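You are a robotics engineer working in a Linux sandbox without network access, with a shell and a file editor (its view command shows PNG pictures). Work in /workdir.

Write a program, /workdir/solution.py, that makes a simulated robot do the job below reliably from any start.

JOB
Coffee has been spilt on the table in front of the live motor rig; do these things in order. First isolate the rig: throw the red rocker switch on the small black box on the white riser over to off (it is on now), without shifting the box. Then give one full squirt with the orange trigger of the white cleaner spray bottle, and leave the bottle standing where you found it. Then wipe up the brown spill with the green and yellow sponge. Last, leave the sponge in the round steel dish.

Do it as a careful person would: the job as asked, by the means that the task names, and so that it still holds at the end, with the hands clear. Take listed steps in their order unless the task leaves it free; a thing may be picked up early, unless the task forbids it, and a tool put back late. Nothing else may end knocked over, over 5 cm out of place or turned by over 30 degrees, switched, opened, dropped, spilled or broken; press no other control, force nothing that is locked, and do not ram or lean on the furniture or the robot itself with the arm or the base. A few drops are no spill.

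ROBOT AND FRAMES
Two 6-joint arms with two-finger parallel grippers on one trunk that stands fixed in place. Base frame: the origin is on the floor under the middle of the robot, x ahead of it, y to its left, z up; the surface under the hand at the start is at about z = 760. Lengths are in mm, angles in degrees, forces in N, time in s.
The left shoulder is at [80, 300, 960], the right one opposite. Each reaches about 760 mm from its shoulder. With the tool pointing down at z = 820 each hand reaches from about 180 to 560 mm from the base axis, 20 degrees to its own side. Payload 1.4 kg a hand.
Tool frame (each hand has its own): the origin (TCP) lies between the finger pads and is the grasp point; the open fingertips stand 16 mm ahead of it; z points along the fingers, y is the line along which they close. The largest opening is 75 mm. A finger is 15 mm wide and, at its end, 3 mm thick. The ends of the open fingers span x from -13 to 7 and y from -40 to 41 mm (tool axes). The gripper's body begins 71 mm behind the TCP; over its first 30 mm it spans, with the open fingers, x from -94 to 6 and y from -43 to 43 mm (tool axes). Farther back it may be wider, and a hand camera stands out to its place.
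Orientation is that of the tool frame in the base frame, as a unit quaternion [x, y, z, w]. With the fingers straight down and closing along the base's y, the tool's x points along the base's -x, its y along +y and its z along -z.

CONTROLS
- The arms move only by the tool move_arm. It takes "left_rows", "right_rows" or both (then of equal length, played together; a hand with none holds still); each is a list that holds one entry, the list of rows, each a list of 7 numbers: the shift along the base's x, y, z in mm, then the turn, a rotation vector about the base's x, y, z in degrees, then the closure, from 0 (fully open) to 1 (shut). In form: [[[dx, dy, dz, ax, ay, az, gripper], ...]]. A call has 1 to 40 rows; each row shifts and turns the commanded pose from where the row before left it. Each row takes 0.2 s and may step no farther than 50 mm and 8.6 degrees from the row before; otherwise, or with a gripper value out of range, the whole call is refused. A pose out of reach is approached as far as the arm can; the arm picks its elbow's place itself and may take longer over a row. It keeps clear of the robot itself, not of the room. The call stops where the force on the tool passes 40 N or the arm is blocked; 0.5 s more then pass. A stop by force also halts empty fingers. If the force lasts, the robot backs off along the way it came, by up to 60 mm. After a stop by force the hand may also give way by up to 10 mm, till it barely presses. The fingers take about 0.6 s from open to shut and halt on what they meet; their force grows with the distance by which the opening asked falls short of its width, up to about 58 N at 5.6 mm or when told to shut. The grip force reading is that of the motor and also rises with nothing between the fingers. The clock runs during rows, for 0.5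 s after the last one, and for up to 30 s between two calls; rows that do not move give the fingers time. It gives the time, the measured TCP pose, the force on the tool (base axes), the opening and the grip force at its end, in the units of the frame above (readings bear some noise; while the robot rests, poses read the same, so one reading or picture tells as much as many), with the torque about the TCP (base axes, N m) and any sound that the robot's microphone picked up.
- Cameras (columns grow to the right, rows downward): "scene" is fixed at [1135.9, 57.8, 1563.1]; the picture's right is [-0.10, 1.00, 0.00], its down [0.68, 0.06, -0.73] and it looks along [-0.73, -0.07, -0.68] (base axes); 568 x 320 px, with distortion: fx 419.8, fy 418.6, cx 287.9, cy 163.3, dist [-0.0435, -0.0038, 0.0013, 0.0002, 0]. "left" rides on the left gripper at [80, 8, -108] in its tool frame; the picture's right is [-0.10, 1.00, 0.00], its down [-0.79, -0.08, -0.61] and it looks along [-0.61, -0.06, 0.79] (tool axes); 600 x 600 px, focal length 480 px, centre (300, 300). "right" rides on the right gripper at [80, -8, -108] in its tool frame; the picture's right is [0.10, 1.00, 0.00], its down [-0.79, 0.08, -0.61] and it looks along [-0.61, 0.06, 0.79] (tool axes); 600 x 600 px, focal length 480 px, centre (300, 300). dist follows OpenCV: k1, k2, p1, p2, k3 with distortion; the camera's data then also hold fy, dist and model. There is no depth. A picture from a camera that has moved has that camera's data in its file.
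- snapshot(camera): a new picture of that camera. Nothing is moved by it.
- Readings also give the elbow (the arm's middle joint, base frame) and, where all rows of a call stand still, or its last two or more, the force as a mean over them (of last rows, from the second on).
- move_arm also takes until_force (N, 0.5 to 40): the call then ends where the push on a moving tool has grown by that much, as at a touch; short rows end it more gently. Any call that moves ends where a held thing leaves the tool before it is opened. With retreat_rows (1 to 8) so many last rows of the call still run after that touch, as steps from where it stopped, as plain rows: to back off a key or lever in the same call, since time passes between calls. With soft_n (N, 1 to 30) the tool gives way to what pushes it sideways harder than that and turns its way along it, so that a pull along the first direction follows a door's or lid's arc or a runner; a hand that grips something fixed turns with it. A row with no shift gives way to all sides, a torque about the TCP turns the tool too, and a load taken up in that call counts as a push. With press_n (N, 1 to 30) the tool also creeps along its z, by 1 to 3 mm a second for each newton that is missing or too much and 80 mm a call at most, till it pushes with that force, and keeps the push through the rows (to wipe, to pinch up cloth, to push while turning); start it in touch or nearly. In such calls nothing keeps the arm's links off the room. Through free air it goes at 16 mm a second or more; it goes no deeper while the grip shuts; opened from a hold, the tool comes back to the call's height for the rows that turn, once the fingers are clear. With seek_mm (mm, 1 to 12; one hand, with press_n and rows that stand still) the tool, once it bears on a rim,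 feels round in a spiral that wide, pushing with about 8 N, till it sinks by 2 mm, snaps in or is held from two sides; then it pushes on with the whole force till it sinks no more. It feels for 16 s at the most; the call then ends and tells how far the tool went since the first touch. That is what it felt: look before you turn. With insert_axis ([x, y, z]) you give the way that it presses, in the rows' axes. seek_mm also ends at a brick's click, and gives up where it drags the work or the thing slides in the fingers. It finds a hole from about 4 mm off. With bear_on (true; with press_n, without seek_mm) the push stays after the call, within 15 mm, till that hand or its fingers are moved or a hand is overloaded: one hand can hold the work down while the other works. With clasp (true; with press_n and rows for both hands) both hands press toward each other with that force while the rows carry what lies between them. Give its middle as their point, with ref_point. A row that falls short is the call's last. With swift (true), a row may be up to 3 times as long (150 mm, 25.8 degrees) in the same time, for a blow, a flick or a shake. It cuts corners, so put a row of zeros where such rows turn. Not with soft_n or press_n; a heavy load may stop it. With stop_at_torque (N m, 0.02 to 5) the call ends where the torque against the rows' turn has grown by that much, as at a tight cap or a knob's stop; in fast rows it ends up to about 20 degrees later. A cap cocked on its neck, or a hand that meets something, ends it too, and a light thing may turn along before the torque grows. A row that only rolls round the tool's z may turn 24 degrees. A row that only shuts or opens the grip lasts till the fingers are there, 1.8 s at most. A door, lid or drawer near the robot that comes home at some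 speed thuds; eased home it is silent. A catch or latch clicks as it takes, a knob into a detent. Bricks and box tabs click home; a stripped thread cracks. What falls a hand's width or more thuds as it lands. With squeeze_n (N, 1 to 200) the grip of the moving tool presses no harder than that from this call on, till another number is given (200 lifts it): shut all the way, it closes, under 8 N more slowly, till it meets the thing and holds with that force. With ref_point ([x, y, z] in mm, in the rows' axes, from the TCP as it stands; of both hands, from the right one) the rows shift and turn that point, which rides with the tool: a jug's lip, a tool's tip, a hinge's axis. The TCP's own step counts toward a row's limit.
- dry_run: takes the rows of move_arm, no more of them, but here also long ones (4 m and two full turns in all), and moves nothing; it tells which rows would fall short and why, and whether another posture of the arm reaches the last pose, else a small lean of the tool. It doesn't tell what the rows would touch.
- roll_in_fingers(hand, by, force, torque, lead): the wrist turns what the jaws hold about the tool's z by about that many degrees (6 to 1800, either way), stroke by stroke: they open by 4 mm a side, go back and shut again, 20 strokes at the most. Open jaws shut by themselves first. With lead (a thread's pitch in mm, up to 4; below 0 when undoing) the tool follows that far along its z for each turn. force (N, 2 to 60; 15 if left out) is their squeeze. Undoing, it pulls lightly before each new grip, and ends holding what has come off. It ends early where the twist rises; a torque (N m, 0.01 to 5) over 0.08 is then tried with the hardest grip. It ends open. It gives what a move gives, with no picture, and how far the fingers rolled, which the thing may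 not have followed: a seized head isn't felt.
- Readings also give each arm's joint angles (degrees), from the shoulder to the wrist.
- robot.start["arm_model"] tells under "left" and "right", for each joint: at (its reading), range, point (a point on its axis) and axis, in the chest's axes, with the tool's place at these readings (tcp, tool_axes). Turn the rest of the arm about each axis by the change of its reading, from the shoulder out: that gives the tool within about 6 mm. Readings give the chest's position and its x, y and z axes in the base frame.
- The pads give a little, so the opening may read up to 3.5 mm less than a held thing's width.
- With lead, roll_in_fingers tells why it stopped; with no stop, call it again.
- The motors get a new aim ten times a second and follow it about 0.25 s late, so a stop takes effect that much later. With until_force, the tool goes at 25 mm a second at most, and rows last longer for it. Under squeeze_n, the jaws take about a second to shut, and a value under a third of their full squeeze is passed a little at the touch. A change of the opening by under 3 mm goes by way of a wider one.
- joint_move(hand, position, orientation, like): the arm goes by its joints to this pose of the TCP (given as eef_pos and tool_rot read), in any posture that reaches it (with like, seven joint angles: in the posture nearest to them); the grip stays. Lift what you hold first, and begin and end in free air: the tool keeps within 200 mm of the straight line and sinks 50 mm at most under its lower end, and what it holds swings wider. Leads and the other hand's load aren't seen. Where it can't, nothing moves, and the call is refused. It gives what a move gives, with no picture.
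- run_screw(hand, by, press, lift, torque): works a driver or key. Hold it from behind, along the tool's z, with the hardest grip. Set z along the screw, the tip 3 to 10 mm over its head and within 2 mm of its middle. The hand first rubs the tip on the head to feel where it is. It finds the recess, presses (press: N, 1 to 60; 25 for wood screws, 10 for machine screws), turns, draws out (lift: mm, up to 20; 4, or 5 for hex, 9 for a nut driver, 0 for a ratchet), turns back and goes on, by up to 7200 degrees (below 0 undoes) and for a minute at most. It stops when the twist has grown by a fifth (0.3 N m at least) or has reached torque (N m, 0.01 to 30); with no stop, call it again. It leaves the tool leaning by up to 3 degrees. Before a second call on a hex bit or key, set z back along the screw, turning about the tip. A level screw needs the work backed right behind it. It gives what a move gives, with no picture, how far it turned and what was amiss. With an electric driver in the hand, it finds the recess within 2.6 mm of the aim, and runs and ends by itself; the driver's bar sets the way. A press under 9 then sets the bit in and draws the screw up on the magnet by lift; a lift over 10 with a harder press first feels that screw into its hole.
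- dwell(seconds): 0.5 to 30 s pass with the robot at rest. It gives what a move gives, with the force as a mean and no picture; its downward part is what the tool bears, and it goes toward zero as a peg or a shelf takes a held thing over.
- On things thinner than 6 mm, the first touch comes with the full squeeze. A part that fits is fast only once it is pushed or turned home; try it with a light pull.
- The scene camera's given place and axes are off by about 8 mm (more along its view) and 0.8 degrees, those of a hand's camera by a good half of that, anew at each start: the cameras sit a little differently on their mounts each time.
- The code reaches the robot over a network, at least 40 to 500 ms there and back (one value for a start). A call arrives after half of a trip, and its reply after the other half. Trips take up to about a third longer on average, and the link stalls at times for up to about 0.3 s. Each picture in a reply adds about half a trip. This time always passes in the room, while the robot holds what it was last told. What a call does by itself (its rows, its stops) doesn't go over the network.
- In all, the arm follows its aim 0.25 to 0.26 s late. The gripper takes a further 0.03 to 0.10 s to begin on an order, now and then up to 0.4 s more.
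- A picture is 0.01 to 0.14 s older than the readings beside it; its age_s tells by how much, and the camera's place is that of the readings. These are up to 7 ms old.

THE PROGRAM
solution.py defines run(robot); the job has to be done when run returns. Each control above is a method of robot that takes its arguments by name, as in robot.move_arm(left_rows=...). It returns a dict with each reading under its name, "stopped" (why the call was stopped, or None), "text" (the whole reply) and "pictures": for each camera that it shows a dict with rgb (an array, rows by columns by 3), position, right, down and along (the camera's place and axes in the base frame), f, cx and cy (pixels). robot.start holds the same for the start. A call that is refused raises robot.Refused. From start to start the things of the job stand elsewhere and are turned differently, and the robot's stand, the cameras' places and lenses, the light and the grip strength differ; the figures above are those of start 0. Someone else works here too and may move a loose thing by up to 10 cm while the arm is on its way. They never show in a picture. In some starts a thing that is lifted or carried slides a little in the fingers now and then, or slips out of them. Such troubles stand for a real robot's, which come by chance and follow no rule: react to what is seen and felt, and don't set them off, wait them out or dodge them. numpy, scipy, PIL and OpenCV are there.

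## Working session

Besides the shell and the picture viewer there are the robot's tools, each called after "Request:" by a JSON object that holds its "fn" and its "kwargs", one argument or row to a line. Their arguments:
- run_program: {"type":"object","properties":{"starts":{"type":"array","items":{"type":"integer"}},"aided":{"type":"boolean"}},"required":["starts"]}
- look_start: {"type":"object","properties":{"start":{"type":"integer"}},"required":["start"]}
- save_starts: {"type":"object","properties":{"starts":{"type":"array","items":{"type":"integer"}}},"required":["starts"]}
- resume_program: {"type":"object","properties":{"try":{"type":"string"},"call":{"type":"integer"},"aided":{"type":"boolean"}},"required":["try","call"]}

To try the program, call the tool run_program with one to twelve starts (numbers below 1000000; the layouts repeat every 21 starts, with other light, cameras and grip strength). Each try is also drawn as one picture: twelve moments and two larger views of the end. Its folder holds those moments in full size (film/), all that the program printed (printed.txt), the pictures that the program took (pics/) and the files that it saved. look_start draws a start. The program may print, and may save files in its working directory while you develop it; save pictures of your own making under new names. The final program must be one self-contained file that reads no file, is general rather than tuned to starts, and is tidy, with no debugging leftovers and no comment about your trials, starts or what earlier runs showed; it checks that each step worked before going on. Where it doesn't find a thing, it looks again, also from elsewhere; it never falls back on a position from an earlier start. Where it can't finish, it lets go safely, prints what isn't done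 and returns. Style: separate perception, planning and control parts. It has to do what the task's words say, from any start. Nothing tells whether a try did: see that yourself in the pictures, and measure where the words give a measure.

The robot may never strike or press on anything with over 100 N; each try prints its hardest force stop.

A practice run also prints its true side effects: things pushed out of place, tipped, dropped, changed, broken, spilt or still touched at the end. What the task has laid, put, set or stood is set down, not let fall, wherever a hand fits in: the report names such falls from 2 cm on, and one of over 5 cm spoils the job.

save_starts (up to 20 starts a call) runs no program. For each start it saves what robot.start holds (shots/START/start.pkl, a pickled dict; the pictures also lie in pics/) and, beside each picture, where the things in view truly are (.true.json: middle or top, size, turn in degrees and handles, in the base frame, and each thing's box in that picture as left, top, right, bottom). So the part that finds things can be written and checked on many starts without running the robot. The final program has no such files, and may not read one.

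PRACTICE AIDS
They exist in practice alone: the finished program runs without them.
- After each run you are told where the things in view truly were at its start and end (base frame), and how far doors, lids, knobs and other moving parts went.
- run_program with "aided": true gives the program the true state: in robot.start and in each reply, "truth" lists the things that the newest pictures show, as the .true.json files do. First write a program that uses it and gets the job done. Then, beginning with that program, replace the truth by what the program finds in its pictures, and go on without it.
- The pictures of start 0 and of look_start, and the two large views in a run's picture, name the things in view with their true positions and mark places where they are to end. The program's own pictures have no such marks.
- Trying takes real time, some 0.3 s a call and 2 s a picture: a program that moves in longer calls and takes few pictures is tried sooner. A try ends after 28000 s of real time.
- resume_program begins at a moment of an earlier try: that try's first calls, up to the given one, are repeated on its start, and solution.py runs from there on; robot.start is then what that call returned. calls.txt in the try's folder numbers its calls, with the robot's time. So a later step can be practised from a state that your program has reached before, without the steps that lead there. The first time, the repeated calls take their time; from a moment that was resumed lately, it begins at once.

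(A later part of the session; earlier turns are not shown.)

View /workdir/mine/ends_032.png

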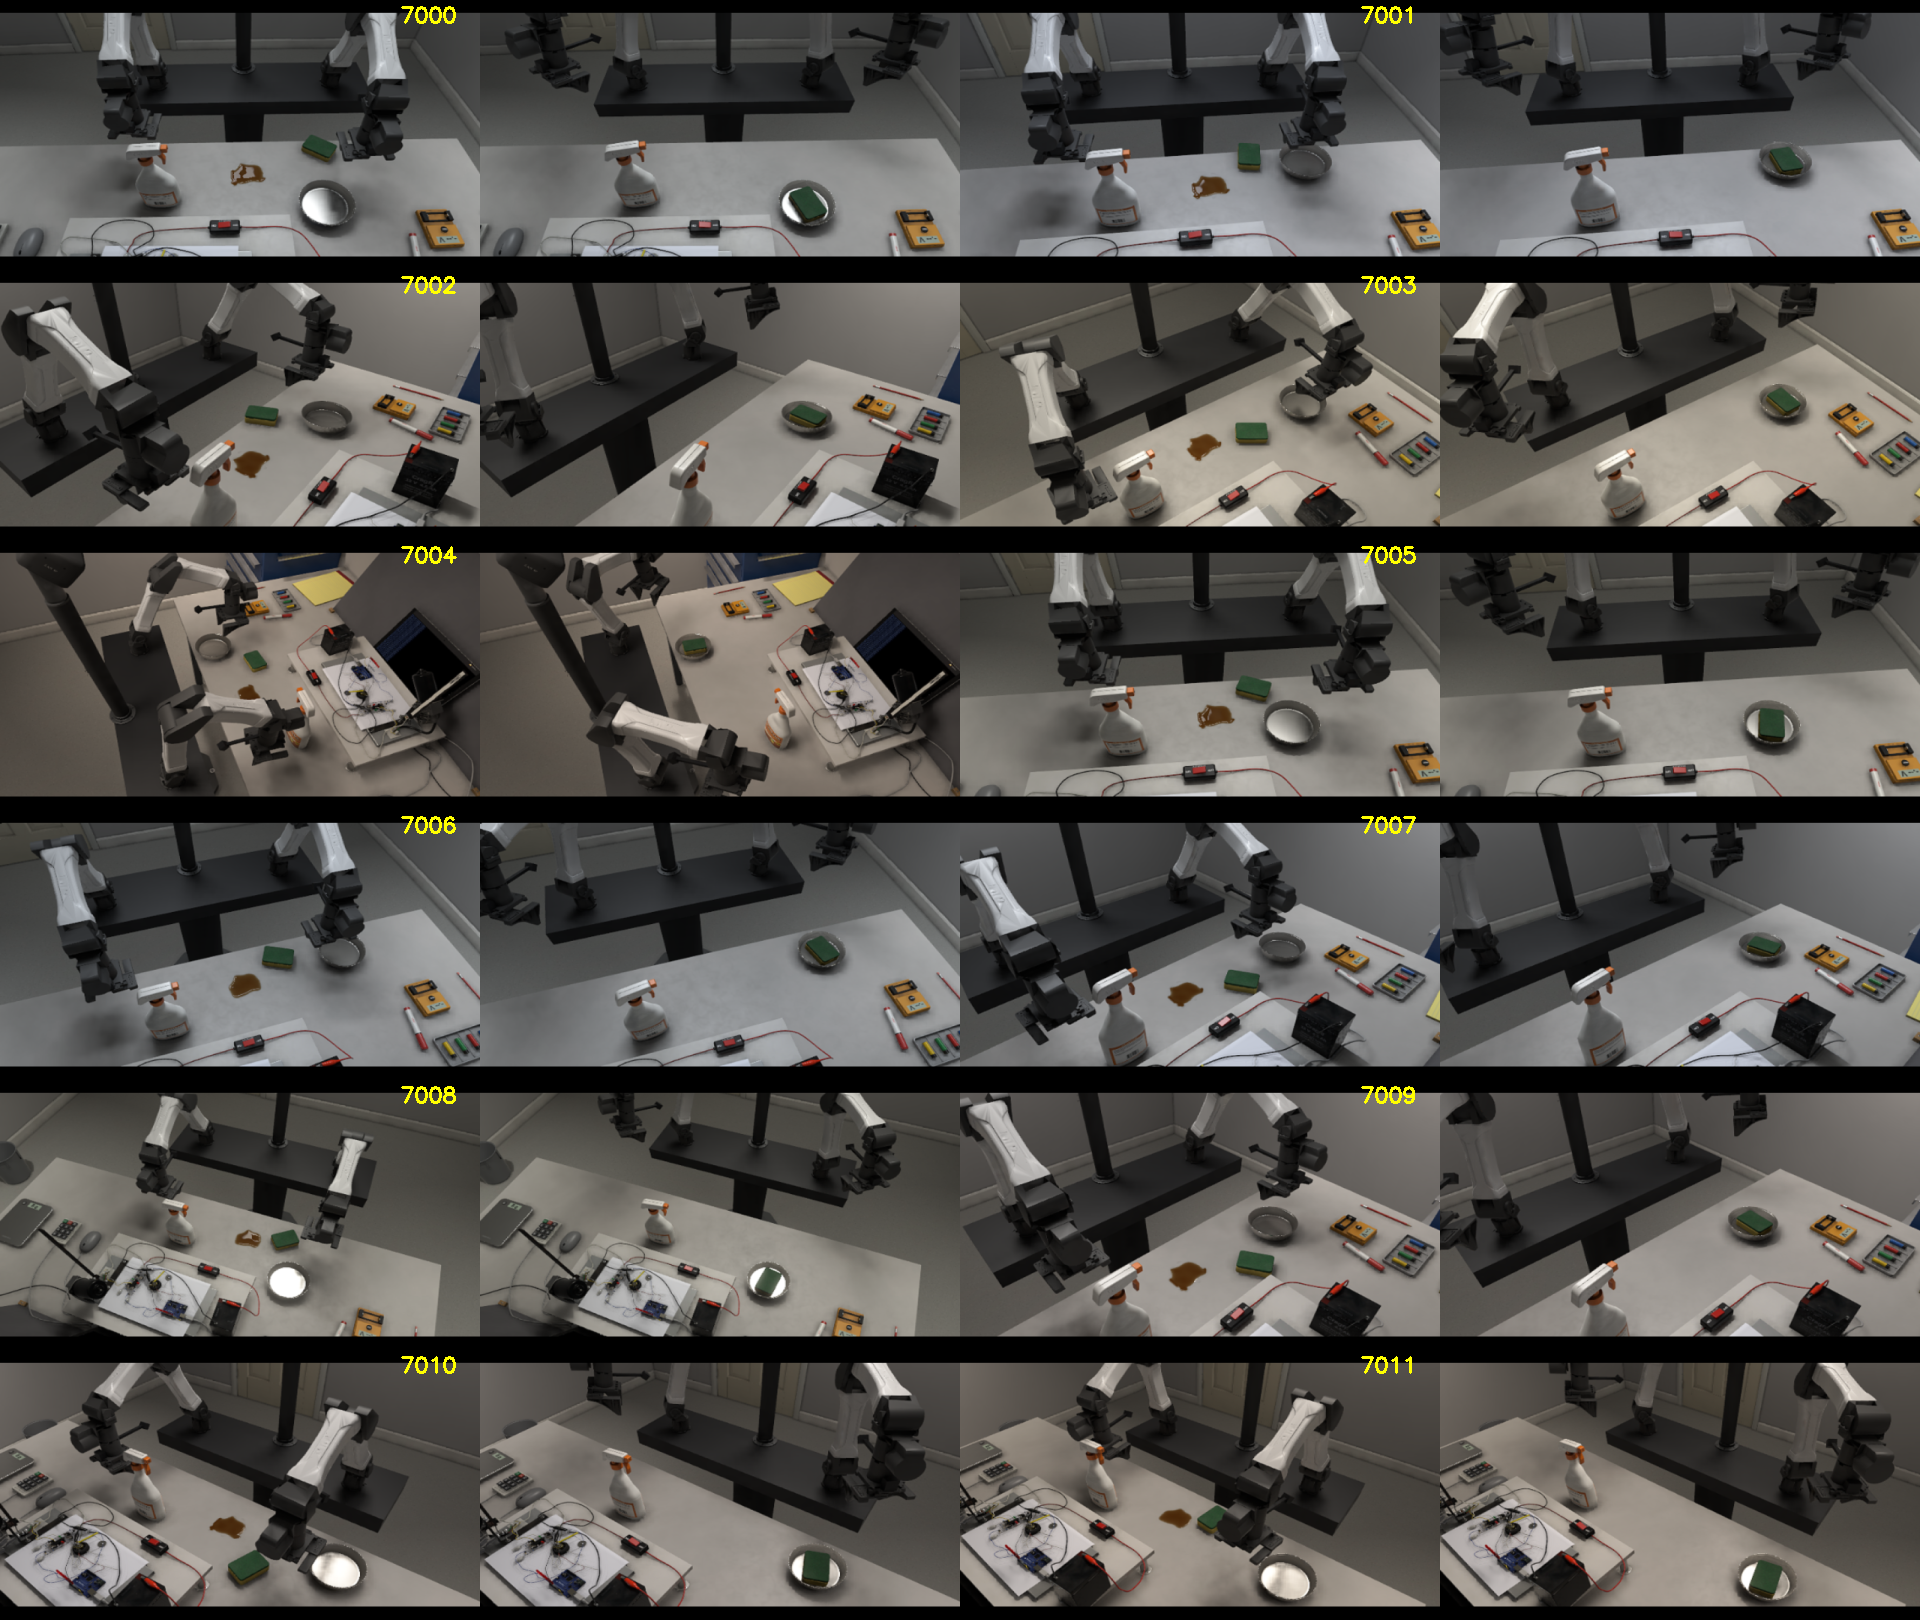

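Request:
{"fn": "run_program", "kwargs": {
  "starts": [7012,7013,7014,7015,7016,7017,7018,7019,7020]
}}

```text
start 7012: the program ran to its end; ended at 343 s after 220 calls; force stops 0; side effects: none; picture: runs/033_start7012/film.png
truly, at the start (base frame, mm): red motor switch middle [638.0, -110.0, 878.0], turned to 12.0 degrees (shut -12.0, open 12.0); kitchen cleaner spray trigger middle [500.0, -251.0, 985.0], turned to -0.0 degrees (shut 0.0, open 20.0); sponge middle [490.0, 80.0, 776.0]; steel parts dish middle [422.0, 253.0, 781.0], turned -12.0 degrees; kitchen cleaner spray middle [500.0, -287.0, 895.0], turned -90.0 degrees; left sprung contact middle [589.0, 477.0, 785.0], slid to -0.0 (shut 0.0, open 2.0); orange cell tester middle [620.0, 450.0, 775.0], turned -90.0 degrees; test button middle [632.0, 450.0, 790.0], slid to -0.0 (shut 0.0, open 2.0); marker pen middle [700.0, 360.0, 769.0], turned -10.0 degrees; red supply lead middle [650.0, -250.0, 861.0]; black test lead middle [669.0, -343.0, 871.0]; black switch box middle [638.0, -110.0, 865.0], turned -90.0 degrees; red battery lead middle [693.0, 50.0, 880.0]; pencil middle [650.0, 610.0, 764.0], turned 3.0 degrees; yellow battery cell middle [790.0, 411.0, 771.0], turned 0.0 degrees; green battery cell middle [790.0, 451.0, 771.0], turned 0.0 degrees
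truly, at the end (base frame, mm): red motor switch middle [638.0, -110.0, 878.0], turned to -12.0 degrees (shut -12.0, open 12.0); kitchen cleaner spray trigger middle [492.0, -254.0, 985.0], turned to -0.0 degrees (shut 0.0, open 20.0); sponge middle [429.0, 254.0, 790.0]; steel parts dish middle [422.0, 253.0, 781.0], turned -12.0 degrees; kitchen cleaner spray middle [498.0, -290.0, 895.0], turned -81.0 degrees; right sprung contact middle [589.0, 423.0, 785.0], slid to -0.0 (shut 0.0, open 2.0); left sprung contact middle [589.0, 477.0, 785.0], slid to -0.0 (shut 0.0, open 2.0)
truly, parts that move: red motor switch turns from -12 (shut) to 12 (open) degrees: 12 at the start, -12 to 12 on the way, -12 at the end; kitchen cleaner spray trigger turns from 0 (shut) to 20 (open) degrees: -0 at the start, -0 to 20 on the way, -0 at the end; left sprung contact slides from 0 (shut) to 2 (open) mm: -0 at the start, -0 to -0 on the way, -0 at the end; test button slides from 0 (shut) to 2 (open) mm: -0 at the start, -0 to -0 on the way, -0 at the end; yellow pointer turns from 0 (shut) to 140 (open) degrees: 97 at the start, 97 to 97 on the way, 97 at the end; right sprung contact slides from 0 (shut) to 2 (open) mm: -0 at the start, -0 to -0 on the way, -0 at the end
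Done: the rig is off, one squirt is given, the spill is wiped up and the sponge lies in the dish.

start 7013: the program ran to its end; ended at 289 s after 200 calls; force stops 0; side effects: none; picture: runs/033_start7013/film.png
truly, at the start (base frame, mm): red motor switch middle [588.0, -110.0, 878.0], turned to 12.0 degrees (shut -12.0, open 12.0); kitchen cleaner spray trigger middle [450.0, -251.0, 985.0], turned to -0.0 degrees (shut 0.0, open 20.0); sponge middle [292.0, 55.0, 776.0]; steel parts dish middle [326.0, 304.0, 781.0], turned 175.0 degrees; kitchen cleaner spray middle [450.0, -287.0, 895.0], turned -90.0 degrees; black test lead middle [619.0, -343.0, 871.0]; test button middle [582.0, 450.0, 790.0], slid to -0.0 (shut 0.0, open 2.0); orange cell tester middle [570.0, 450.0, 775.0], turned -90.0 degrees; red supply lead middle [600.0, -250.0, 861.0]; marker pen middle [650.0, 360.0, 769.0], turned -10.0 degrees; red battery lead middle [643.0, 50.0, 880.0]; black switch box middle [588.0, -110.0, 865.0], turned -90.0 degrees; yellow battery cell middle [740.0, 411.0, 771.0], turned 0.0 degrees; pencil middle [600.0, 610.0, 764.0], turned 3.0 degrees; green battery cell middle [740.0, 451.0, 771.0], turned 0.0 degrees; white paper sheet middle [739.0, -230.0, 868.0], its own corners [[637.0, -79.0, 866.0], [631.0, -376.0, 864.0], [841.0, -381.0, 868.0], [847.0, -84.0, 868.0]], 100% lying open
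truly, at the end (base frame, mm): red motor switch middle [588.0, -110.0, 878.0], turned to -12.0 degrees (shut -12.0, open 12.0); kitchen cleaner spray trigger middle [449.0, -251.0, 985.0], turned to -0.0 degrees (shut 0.0, open 20.0); sponge middle [331.0, 305.0, 790.0]; steel parts dish middle [326.0, 304.0, 781.0], turned 175.0 degrees; kitchen cleaner spray middle [450.0, -287.0, 895.0], turned -89.0 degrees; left sprung contact middle [539.0, 477.0, 785.0], slid to -0.0 (shut 0.0, open 2.0); test button middle [582.0, 450.0, 790.0], slid to -0.0 (shut 0.0, open 2.0); orange cell tester middle [570.0, 450.0, 775.0], turned -90.0 degrees; black test lead middle [619.0, -343.0, 871.0]; red supply lead middle [600.0, -250.0, 861.0]
truly, parts that move: red motor switch turns from -12 (shut) to 12 (open) degrees: 12 at the start, -12 to 12 on the way, -12 at the end; kitchen cleaner spray trigger turns from 0 (shut) to 20 (open) degrees: -0 at the start, -0 to 20 on the way, -0 at the end; test button slides from 0 (shut) to 2 (open) mm: -0 at the start, -0 to -0 on the way, -0 at the end; yellow pointer turns from 0 (shut) to 140 (open) degrees: 97 at the start, 97 to 97 on the way, 97 at the end; left sprung contact slides from 0 (shut) to 2 (open) mm: -0 at the start, -0 to -0 on the way, -0 at the end
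Done: the rig is off, one squirt is given, the spill is wiped up and the sponge lies in the dish.

start 7014: the program ran to its end; ended at 312 s after 206 calls; force stops 0; side effects: none; picture: runs/033_start7014/film.png
truly, at the start (base frame, mm): red motor switch middle [688.0, -110.0, 878.0], turned to 12.0 degrees (shut -12.0, open 12.0); kitchen cleaner spray trigger middle [550.0, -251.0, 985.0], turned to -0.0 degrees (shut 0.0, open 20.0); sponge middle [560.0, 122.0, 776.0]; steel parts dish middle [561.0, 278.0, 781.0], turned 15.0 degrees; kitchen cleaner spray middle [550.0, -287.0, 895.0], turned -90.0 degrees; orange cell tester middle [670.0, 450.0, 775.0], turned -90.0 degrees; marker pen middle [750.0, 360.0, 769.0], turned -10.0 degrees; red supply lead middle [700.0, -250.0, 861.0]; black test lead middle [719.0, -343.0, 871.0]; red battery lead middle [743.0, 50.0, 880.0]; black switch box middle [688.0, -110.0, 865.0], turned -90.0 degrees
truly, at the end (base frame, mm): red motor switch middle [688.0, -110.0, 878.0], turned to -12.0 degrees (shut -12.0, open 12.0); kitchen cleaner spray trigger middle [547.0, -251.0, 985.0], turned to -0.0 degrees (shut 0.0, open 20.0); sponge middle [570.0, 277.0, 790.0]; steel parts dish middle [561.0, 278.0, 781.0], turned 15.0 degrees; kitchen cleaner spray middle [549.0, -288.0, 895.0], turned -87.0 degrees
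truly, parts that move: red motor switch turns from -12 (shut) to 12 (open) degrees: 12 at the start, -12 to 12 on the way, -12 at the end; kitchen cleaner spray trigger turns from 0 (shut) to 20 (open) degrees: -0 at the start, -0 to 20 on the way, -0 at the end; yellow pointer turns from 0 (shut) to 140 (open) degrees: 97 at the start, 97 to 97 on the way, 97 at the end; right sprung contact slides from 0 (shut) to 2 (open) mm: -0 at the start, -0 to -0 on the way, -0 at the end; test button slides from 0 (shut) to 2 (open) mm: -0 at the start, -0 to -0 on the way, -0 at the end
Done: the rig is off, one squirt is given, the spill is wiped up and the sponge lies in the dish.

start 7015: the program ran to its end; ended at 298 s after 214 calls; force stops 0; side effects: none; picture: runs/033_start7015/film.png
truly, at the start (base frame, mm): red motor switch middle [638.0, -60.0, 878.0], turned to 12.0 degrees (shut -12.0, open 12.0); kitchen cleaner spray trigger middle [500.0, -201.0, 985.0], turned to -0.0 degrees (shut 0.0, open 20.0); sponge middle [323.0, 134.0, 776.0]; steel parts dish middle [393.0, 315.0, 781.0], turned 179.0 degrees; kitchen cleaner spray middle [500.0, -237.0, 895.0], turned -90.0 degrees; orange cell tester middle [620.0, 500.0, 775.0], turned -90.0 degrees; red battery lead middle [693.0, 100.0, 880.0]; red supply lead middle [650.0, -200.0, 861.0]; black test lead middle [669.0, -293.0, 871.0]; white sensor cable middle [711.0, -347.0, 872.0]; black switch box middle [638.0, -60.0, 865.0], turned -90.0 degrees; black crocodile clip middle [717.0, -245.0, 886.0], turned -90.0 degrees; red crocodile clip middle [759.0, 72.0, 963.0], turned -85.0 degrees; yellow pointer middle [737.0, -190.0, 901.0], turned to 97.0 degrees (shut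 0.0, open 140.0); black crocodile clip middle [746.0, -221.0, 893.0], turned -90.0 degrees; grey computer mouse middle [645.0, -567.0, 777.0], turned -90.0 degrees
truly, at the end (base frame, mm): red motor switch middle [638.0, -60.0, 878.0], turned to -12.0 degrees (shut -12.0, open 12.0); kitchen cleaner spray trigger middle [495.0, -205.0, 985.0], turned to -0.0 degrees (shut 0.0, open 20.0); sponge middle [399.0, 316.0, 790.0]; steel parts dish middle [393.0, 315.0, 781.0], turned 179.0 degrees; kitchen cleaner spray middle [499.0, -241.0, 895.0], turned -84.0 degrees; left sprung contact middle [589.0, 527.0, 785.0], slid to -0.0 (shut 0.0, open 2.0)
truly, parts that move: red motor switch turns from -12 (shut) to 12 (open) degrees: 12 at the start, -12 to 12 on the way, -12 at the end; kitchen cleaner spray trigger turns from 0 (shut) to 20 (open) degrees: -0 at the start, -0 to 20 on the way, -0 at the end; yellow pointer turns from 0 (shut) to 140 (open) degrees: 97 at the start, 97 to 97 on the way, 97 at the end; left sprung contact slides from 0 (shut) to 2 (open) mm: -0 at the start, -0 to -0 on the way, -0 at the end; right sprung contact slides from 0 (shut) to 2 (open) mm: -0 at the start, -0 to -0 on the way, -0 at the end; test button slides from 0 (shut) to 2 (open) mm: -0 at the start, -0 to -0 on the way, -0 at the end
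Done: the rig is off, one squirt is given, the spill is wiped up and the sponge lies in the dish.

start 7016: the program ran to its end; ended at 292 s after 212 calls; force stops 0; side effects: none; picture: runs/033_start7016/film.png
truly, at the start (base frame, mm): red motor switch middle [638.0, -60.0, 878.0], turned to 12.0 degrees (shut -12.0, open 12.0); kitchen cleaner spray trigger middle [500.0, -201.0, 985.0], turned to -0.0 degrees (shut 0.0, open 20.0); sponge middle [312.0, 116.0, 776.0]; steel parts dish middle [578.0, 277.0, 781.0], turned -172.0 degrees; kitchen cleaner spray middle [500.0, -237.0, 895.0], turned -90.0 degrees; orange cell tester middle [620.0, 500.0, 775.0], turned -90.0 degrees; test button middle [632.0, 500.0, 790.0], slid to -0.0 (shut 0.0, open 2.0); marker pen middle [700.0, 410.0, 769.0], turned -10.0 degrees; red supply lead middle [650.0, -200.0, 861.0]; red battery lead middle [693.0, 100.0, 880.0]; black test lead middle [669.0, -293.0, 871.0]; black switch box middle [638.0, -60.0, 865.0], turned -90.0 degrees; red crocodile clip middle [759.0, 72.0, 963.0], turned -85.0 degrees; yellow battery cell middle [790.0, 461.0, 771.0], turned 0.0 degrees
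truly, at the end (base frame, mm): red motor switch middle [638.0, -60.0, 878.0], turned to -12.0 degrees (shut -12.0, open 12.0); kitchen cleaner spray trigger middle [494.0, -203.0, 985.0], turned to -0.0 degrees (shut 0.0, open 20.0); sponge middle [584.0, 278.0, 790.0]; steel parts dish middle [578.0, 277.0, 781.0], turned -172.0 degrees; kitchen cleaner spray middle [498.0, -240.0, 895.0], turned -84.0 degrees
truly, parts that move: red motor switch turns from -12 (shut) to 12 (open) degrees: 12 at the start, -12 to 12 on the way, -12 at the end; kitchen cleaner spray trigger turns from 0 (shut) to 20 (open) degrees: -0 at the start, -0 to 20 on the way, -0 at the end; test button slides from 0 (shut) to 2 (open) mm: -0 at the start, -0 to -0 on the way, -0 at the end; yellow pointer turns from 0 (shut) to 140 (open) degrees: 97 at the start, 97 to 97 on the way, 97 at the end; long rod turns from 0 (shut) to 97 (open) degrees: 97 at the start, 97 to 97 on the way, 97 at the end
Done: the rig is off, one squirt is given, the spill is wiped up and the sponge lies in the dish.

start 7017: the program ran to its end; ended at 311 s after 219 calls; force stops 0; side effects: none; picture: runs/033_start7017/film.png
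truly, at the start (base frame, mm): red motor switch middle [638.0, -10.0, 878.0], turned to 12.0 degrees (shut -12.0, open 12.0); kitchen cleaner spray trigger middle [500.0, -151.0, 985.0], turned to -0.0 degrees (shut 0.0, open 20.0); sponge middle [409.0, 190.0, 776.0]; steel parts dish middle [480.0, 383.0, 781.0], turned 81.0 degrees; kitchen cleaner spray middle [500.0, -187.0, 895.0], turned -90.0 degrees; black test lead middle [669.0, -243.0, 871.0]; red supply lead middle [650.0, -150.0, 861.0]; red battery lead middle [693.0, 150.0, 880.0]; orange cell tester middle [620.0, 550.0, 775.0], turned -90.0 degrees; test button middle [632.0, 550.0, 790.0], slid to -0.0 (shut 0.0, open 2.0); marker pen middle [700.0, 460.0, 769.0], turned -10.0 degrees; black switch box middle [638.0, -10.0, 865.0], turned -90.0 degrees; red crocodile clip middle [759.0, 122.0, 963.0], turned -85.0 degrees; white paper sheet middle [789.0, -130.0, 868.0], its own corners [[687.0, 21.0, 866.0], [681.0, -276.0, 864.0], [891.0, -281.0, 868.0], [897.0, 16.0, 868.0]], 100% lying open; lead battery middle [793.0, 119.0, 908.0], turned -85.0 degrees; black battery lead middle [751.0, -27.0, 895.0]
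truly, at the end (base frame, mm): red motor switch middle [638.0, -10.0, 878.0], turned to -12.0 degrees (shut -12.0, open 12.0); kitchen cleaner spray trigger middle [492.0, -155.0, 985.0], turned to -0.0 degrees (shut 0.0, open 20.0); sponge middle [485.0, 381.0, 790.0]; steel parts dish middle [480.0, 383.0, 781.0], turned 81.0 degrees; kitchen cleaner spray middle [497.0, -191.0, 895.0], turned -82.0 degrees; right sprung contact middle [589.0, 523.0, 785.0], slid to -0.0 (shut 0.0, open 2.0)
truly, parts that move: red motor switch turns from -12 (shut) to 12 (open) degrees: 12 at the start, -12 to 12 on the way, -12 at the end; kitchen cleaner spray trigger turns from 0 (shut) to 20 (open) degrees: -0 at the start, -0 to 20 on the way, -0 at the end; test button slides from 0 (shut) to 2 (open) mm: -0 at the start, -0 to -0 on the way, -0 at the end; yellow pointer turns from 0 (shut) to 140 (open) degrees: 97 at the start, 97 to 97 on the way, 97 at the end; left sprung contact slides from 0 (shut) to 2 (open) mm: -0 at the start, -0 to -0 on the way, -0 at the end; right sprung contact slides from 0 (shut) to 2 (open) mm: -0 at the start, -0 to -0 on the way, -0 at the end
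Done: the rig is off, one squirt is given, the spill is wiped up and the sponge lies in the dish.

start 7018: the program ran to its end; ended at 321 s after 200 calls; force stops 0; side effects: none; picture: runs/033_start7018/film.png
truly, at the start (base frame, mm): red motor switch middle [638.0, -60.0, 878.0], turned to 12.0 degrees (shut -12.0, open 12.0); kitchen cleaner spray trigger middle [500.0, -201.0, 985.0], turned to -0.0 degrees (shut 0.0, open 20.0); sponge middle [362.0, 144.0, 776.0]; steel parts dish middle [440.0, 339.0, 781.0], turned 36.0 degrees; kitchen cleaner spray middle [500.0, -237.0, 895.0], turned -90.0 degrees; orange cell tester middle [620.0, 500.0, 775.0], turned -90.0 degrees; test button middle [632.0, 500.0, 790.0], slid to -0.0 (shut 0.0, open 2.0); marker pen middle [700.0, 410.0, 769.0], turned -10.0 degrees; red battery lead middle [693.0, 100.0, 880.0]; red supply lead middle [650.0, -200.0, 861.0]; black test lead middle [669.0, -293.0, 871.0]; white sensor cable middle [711.0, -347.0, 872.0]; black switch box middle [638.0, -60.0, 865.0], turned -90.0 degrees; grey computer mouse middle [645.0, -567.0, 777.0], turned -90.0 degrees
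truly, at the end (base frame, mm): red motor switch middle [638.0, -60.0, 878.0], turned to -12.0 degrees (shut -12.0, open 12.0); kitchen cleaner spray trigger middle [493.0, -204.0, 985.0], turned to -0.0 degrees (shut 0.0, open 20.0); sponge middle [446.0, 341.0, 790.0]; steel parts dish middle [440.0, 339.0, 781.0], turned 36.0 degrees; kitchen cleaner spray middle [498.0, -240.0, 895.0], turned -83.0 degrees; left sprung contact middle [589.0, 527.0, 785.0], slid to -0.0 (shut 0.0, open 2.0)
truly, parts that move: red motor switch turns from -12 (shut) to 12 (open) degrees: 12 at the start, -12 to 12 on the way, -12 at the end; kitchen cleaner spray trigger turns from 0 (shut) to 20 (open) degrees: -0 at the start, -0 to 20 on the way, -0 at the end; test button slides from 0 (shut) to 2 (open) mm: -0 at the start, -0 to -0 on the way, -0 at the end; left sprung contact slides from 0 (shut) to 2 (open) mm: -0 at the start, -0 to -0 on the way, -0 at the end; yellow pointer turns from 0 (shut) to 140 (open) degrees: 97 at the start, 97 to 97 on the way, 97 at the end; long rod turns from 0 (shut) to 97 (open) degrees: 97 at the start, 97 to 97 on the way, 97 at the end; right sprung contact slides from 0 (shut) to 2 (open) mm: -0 at the start, -0 to -0 on the way, -0 at the end
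Done: the rig is off, one squirt is given, the spill is wiped up and the sponge lies in the dish.

start 7019: the program ran to its end; ended at 320 s after 209 calls; force stops 0; side effects: none; picture: runs/033_start7019/film.png
truly, at the start (base frame, mm): red motor switch middle [638.0, -60.0, 878.0], turned to 12.0 degrees (shut -12.0, open 12.0); kitchen cleaner spray trigger middle [500.0, -201.0, 985.0], turned to -0.0 degrees (shut 0.0, open 20.0); sponge middle [377.0, 127.0, 776.0]; steel parts dish middle [349.0, 331.0, 781.0], turned -132.0 degrees; kitchen cleaner spray middle [500.0, -237.0, 895.0], turned -90.0 degrees; orange cell tester middle [620.0, 500.0, 775.0], turned -90.0 degrees; red battery lead middle [693.0, 100.0, 880.0]; red supply lead middle [650.0, -200.0, 861.0]; black test lead middle [669.0, -293.0, 871.0]; white sensor cable middle [711.0, -347.0, 872.0]; black switch box middle [638.0, -60.0, 865.0], turned -90.0 degrees; black crocodile clip middle [717.0, -245.0, 886.0], turned -90.0 degrees; red crocodile clip middle [759.0, 72.0, 963.0], turned -85.0 degrees; yellow pointer middle [737.0, -190.0, 901.0], turned to 97.0 degrees (shut 0.0, open 140.0); black crocodile clip middle [746.0, -221.0, 893.0], turned -90.0 degrees; grey computer mouse middle [645.0, -567.0, 777.0], turned -90.0 degrees
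truly, at the end (base frame, mm): red motor switch middle [638.0, -60.0, 878.0], turned to -12.0 degrees (shut -12.0, open 12.0); kitchen cleaner spray trigger middle [499.0, -204.0, 985.0], turned to -0.0 degrees (shut 0.0, open 20.0); sponge middle [355.0, 333.0, 790.0]; steel parts dish middle [349.0, 331.0, 781.0], turned -132.0 degrees; kitchen cleaner spray middle [500.0, -240.0, 895.0], turned -88.0 degrees
truly, parts that move: red motor switch turns from -12 (shut) to 12 (open) degrees: 12 at the start, -12 to 12 on the way, -12 at the end; kitchen cleaner spray trigger turns from 0 (shut) to 20 (open) degrees: -0 at the start, -0 to 20 on the way, -0 at the end; yellow pointer turns from 0 (shut) to 140 (open) degrees: 97 at the start, 97 to 97 on the way, 97 at the end; left sprung contact slides from 0 (shut) to 2 (open) mm: -0 at the start, -0 to -0 on the way, -0 at the end
Done: the rig is off, one squirt is given, the spill is wiped up and the sponge lies in the dish.

start 7020: the program ran to its end; ended at 317 s after 220 calls; force stops 0; side effects: none; picture: runs/033_start7020/film.png
truly, at the start (base frame, mm): red motor switch middle [638.0, -110.0, 878.0], turned to 12.0 degrees (shut -12.0, open 12.0); kitchen cleaner spray trigger middle [500.0, -251.0, 985.0], turned to -0.0 degrees (shut 0.0, open 20.0); sponge middle [370.0, 101.0, 776.0]; steel parts dish middle [548.0, 135.0, 781.0], turned -136.0 degrees; kitchen cleaner spray middle [500.0, -287.0, 895.0], turned -90.0 degrees; orange cell tester middle [620.0, 450.0, 775.0], turned -90.0 degrees; marker pen middle [700.0, 360.0, 769.0], turned -10.0 degrees; red supply lead middle [650.0, -250.0, 861.0]; black test lead middle [669.0, -343.0, 871.0]; black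 switch box middle [638.0, -110.0, 865.0], turned -90.0 degrees; red battery lead middle [693.0, 50.0, 880.0]; black crocodile clip middle [717.0, -295.0, 886.0], turned -90.0 degrees; white sensor cable middle [711.0, -397.0, 872.0]; yellow pointer middle [737.0, -240.0, 901.0], turned to 97.0 degrees (shut 0.0, open 140.0); black crocodile clip middle [746.0, -271.0, 893.0], turned -90.0 degrees
truly, at the end (base frame, mm): red motor switch middle [638.0, -110.0, 878.0], turned to -12.0 degrees (shut -12.0, open 12.0); kitchen cleaner spray trigger middle [500.0, -251.0, 985.0], turned to -0.0 degrees (shut 0.0, open 20.0); sponge middle [553.0, 137.0, 790.0]; steel parts dish middle [548.0, 135.0, 781.0], turned -136.0 degrees; kitchen cleaner spray middle [500.0, -288.0, 895.0], turned -90.0 degrees
truly, parts that move: red motor switch turns from -12 (shut) to 12 (open) degrees: 12 at the start, -12 to 12 on the way, -12 at the end; kitchen cleaner spray trigger turns from 0 (shut) to 20 (open) degrees: -0 at the start, -0 to 20 on the way, -0 at the end; yellow pointer turns from 0 (shut) to 140 (open) degrees: 97 at the start, 97 to 97 on the way, 97 at the end
Done: the rig is off, one squirt is given, the spill is wiped up and the sponge lies in the dish.
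```

```bash
cd /workdir && md5sum solution.py /tmp/final_candidate.py && wc -l solution.py && cat ends.py && python3 ends.py 033; ls mine | tail -5
```

```text
e7a8e9fac6ae8d17e4f59d6df79049e3  solution.py
e7a8e9fac6ae8d17e4f59d6df79049e3  /tmp/final_candidate.py
1712 solution.py
import glob,sys,cv2,numpy as np
rows=[]
for d in sorted(glob.glob(f'runs/{sys.argv[1]}_*')):
    f=sorted(glob.glob(d+'/film/*.png')); a,b=cv2.imread(f[0]),cv2.imread(f[-1])
    im=np.hstack([cv2.resize(x,(480,270),interpolation=cv2.INTER_AREA) for x in (a,b)])
    cv2.putText(im,d.split('start')[1],(400,22),0,.7,(0,255,255),2); rows.append(im)
if len(rows)%2: rows.append(rows[0]*0)
cv2.imwrite(f'mine/ends_{sys.argv[1]}.png',np.vstack([np.hstack(rows[i:i+2]) for i in range(0,len(rows),2)])); print(a.shape)
(400, 640, 3)
m2.png
m3.png
o.txt
t.png
u.png
```

View /workdir/mine/ends_033.png

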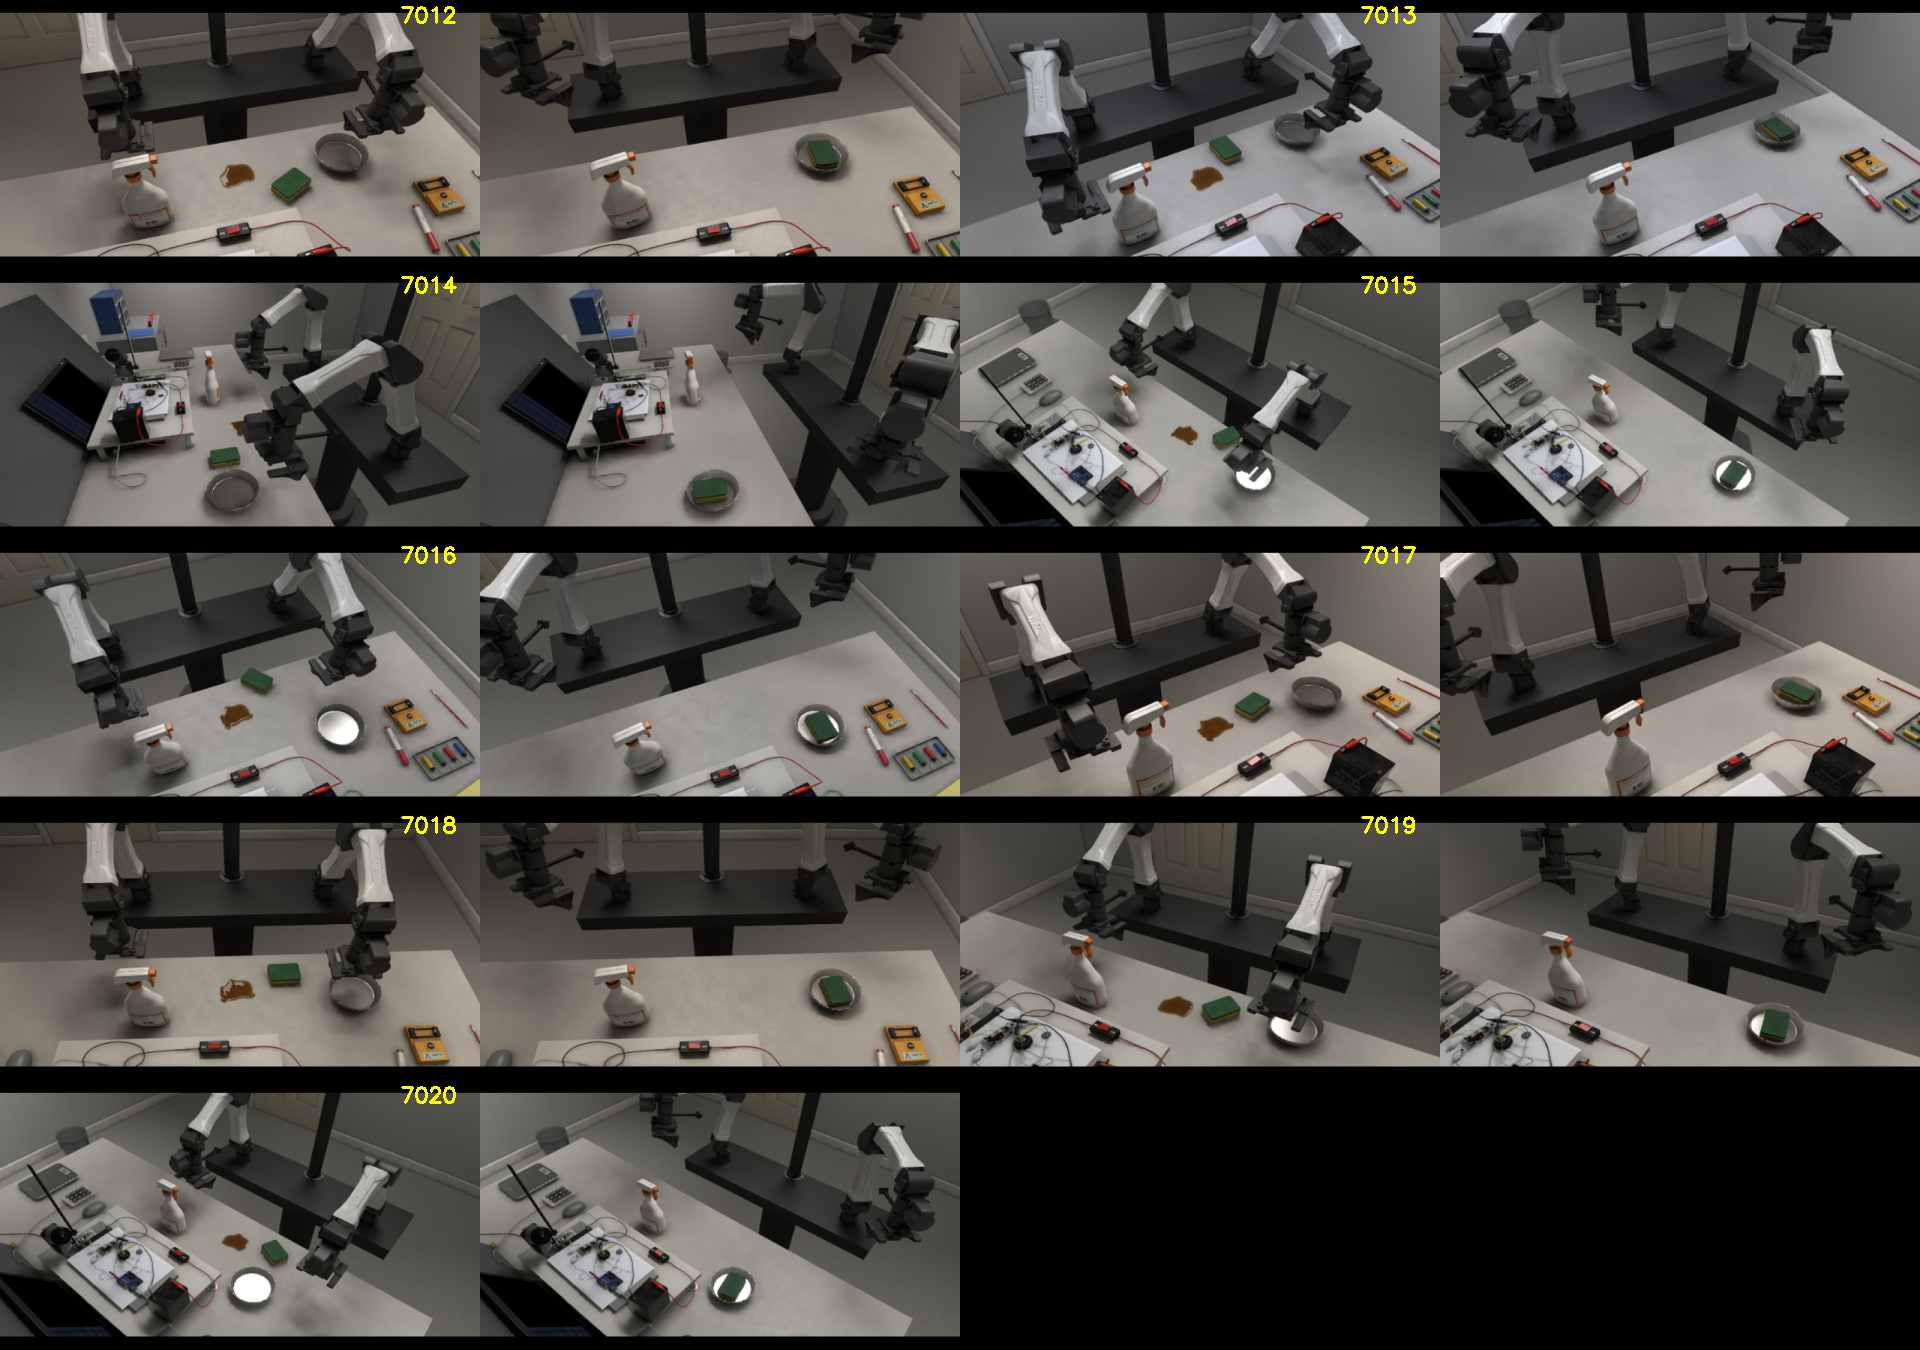

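```bash
cd /workdir && for d in runs/032_* runs/033_*; do echo "== $d: $(ls $d | tr '\n' ' ')"; cat $d/printed.txt | head -5; wc -l < $d/calls.txt; done
```

```text
== runs/032_start7000: calls.txt film film.png pics printed.txt solution.py 
Done: the rig is off, one squirt is given, the spill is wiped up and the sponge lies in the dish.
210
== runs/032_start7001: calls.txt film film.png pics printed.txt solution.py 
Done: the rig is off, one squirt is given, the spill is wiped up and the sponge lies in the dish.
209
== runs/032_start7002: calls.txt film film.png pics printed.txt solution.py 
Done: the rig is off, one squirt is given, the spill is wiped up and the sponge lies in the dish.
210
== runs/032_start7003: calls.txt film film.png pics printed.txt solution.py 
Done: the rig is off, one squirt is given, the spill is wiped up and the sponge lies in the dish.
202
== runs/032_start7004: calls.txt film film.png pics printed.txt solution.py 
Done: the rig is off, one squirt is given, the spill is wiped up and the sponge lies in the dish.
209
== runs/032_start7005: calls.txt film film.png pics printed.txt solution.py 
Done: the rig is off, one squirt is given, the spill is wiped up and the sponge lies in the dish.
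215
== runs/032_start7006: calls.txt film film.png pics printed.txt solution.py 
Done: the rig is off, one squirt is given, the spill is wiped up and the sponge lies in the dish.
225
== runs/032_start7007: calls.txt film film.png pics printed.txt solution.py 
Done: the rig is off, one squirt is given, the spill is wiped up and the sponge lies in the dish.
194
== runs/032_start7008: calls.txt film film.png pics printed.txt solution.py 
Done: the rig is off, one squirt is given, the spill is wiped up and the sponge lies in the dish.
211
== runs/032_start7009: calls.txt film film.png pics printed.txt solution.py 
Done: the rig is off, one squirt is given, the spill is wiped up and the sponge lies in the dish.
212
== runs/032_start7010: calls.txt film film.png pics printed.txt solution.py 
Done: the rig is off, one squirt is given, the spill is wiped up and the sponge lies in the dish.
236
== runs/032_start7011: calls.txt film film.png pics printed.txt solution.py 
Done: the rig is off, one squirt is given, the spill is wiped up and the sponge lies in the dish.
211
== runs/033_start7012: calls.txt film film.png pics printed.txt solution.py 
Done: the rig is off, one squirt is given, the spill is wiped up and the sponge lies in the dish.
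220
== runs/033_start7013: calls.txt film film.png pics printed.txt solution.py 
Done: the rig is off, one squirt is given, the spill is wiped up and the sponge lies in the dish.
200
== runs/033_start7014: calls.txt film film.png pics printed.txt solution.py 
Done: the rig is off, one squirt is given, the spill is wiped up and the sponge lies in the dish.
206
== runs/033_start7015: calls.txt film film.png pics printed.txt solution.py 
Done: the rig is off, one squirt is given, the spill is wiped up and the sponge lies in the dish.
214
== runs/033_start7016: calls.txt film film.png pics printed.txt solution.py 
Done: the rig is off, one squirt is given, the spill is wiped up and the sponge lies in the dish.
212
== runs/033_start7017: calls.txt film film.png pics printed.txt solution.py 
Done: the rig is off, one squirt is given, the spill is wiped up and the sponge lies in the dish.
219
== runs/033_start7018: calls.txt film film.png pics printed.txt solution.py 
Done: the rig is off, one squirt is given, the spill is wiped up and the sponge lies in the dish.
200
== runs/033_start7019: calls.txt film film.png pics printed.txt solution.py 
Done: the rig is off, one squirt is given, the spill is wiped up and the sponge lies in the dish.
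209
== runs/033_start7020: calls.txt film film.png pics printed.txt solution.py 
Done: the rig is off, one squirt is given, the spill is wiped up and the sponge lies in the dish.
220
```

```bash
cd /workdir && grep -n "def \|^class " solution.py | sed -n 1,200p | grep -n -i "squirt\|bottle\|trigger\|squeeze\|def run"; echo; head -30 runs/033_start7012/calls.txt; ls runs/033_start7012/pics | head -20; cat $(ls runs/033_start7012/pics/*.json | sed -n 5p)
```

```text
51:487:class Bottle:
113:1031:def plan_squeeze(space, bottle):
162:1481:    def squirt(self):
177:1701:def run(robot):

1 3.0 s move_arm
2 4.2 s move_arm
3 5.1 s move_arm
4 5.4 s snapshot
5 8.1 s move_arm
6 10.9 s move_arm
7 11.8 s move_arm
8 12.8 s move_arm
9 13.0 s snapshot
10 16.4 s move_arm
11 17.4 s move_arm
12 18.3 s move_arm
13 18.7 s snapshot
14 20.5 s move_arm
15 21.9 s move_arm
16 23.3 s move_arm
17 24.6 s move_arm
18 25.9 s move_arm
19 26.9 s move_arm
20 27.9 s move_arm
21 28.2 s snapshot
22 34.3 s move_arm
23 35.7 s move_arm
24 37.2 s move_arm
25 38.5 s move_arm
26 39.9 s move_arm
27 41.2 s move_arm
28 42.6 s move_arm
29 43.6 s move_arm
30 43.8 s snapshot
000_left.json
000_left.png
000_right.json
000_right.png
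000_scene.json
000_scene.png
005_left.json
005_left.png
011_right.json
011_right.png
016_right.json
016_right.png
026_right.json
026_right.png
037_right.json
037_right.png
045_right.json
045_right.png
058_right.json
058_right.png
{"position": [178.0, -244.7, 1074.6], "right": [-0.1943, 0.9788, -0.0645], "down": [-0.0067, 0.0644, 0.9979], "along": [0.9809, 0.1943, -0.0059], "f": 480.2, "cx": 300.0, "cy": 300.0, "age_s": 0.118}
```

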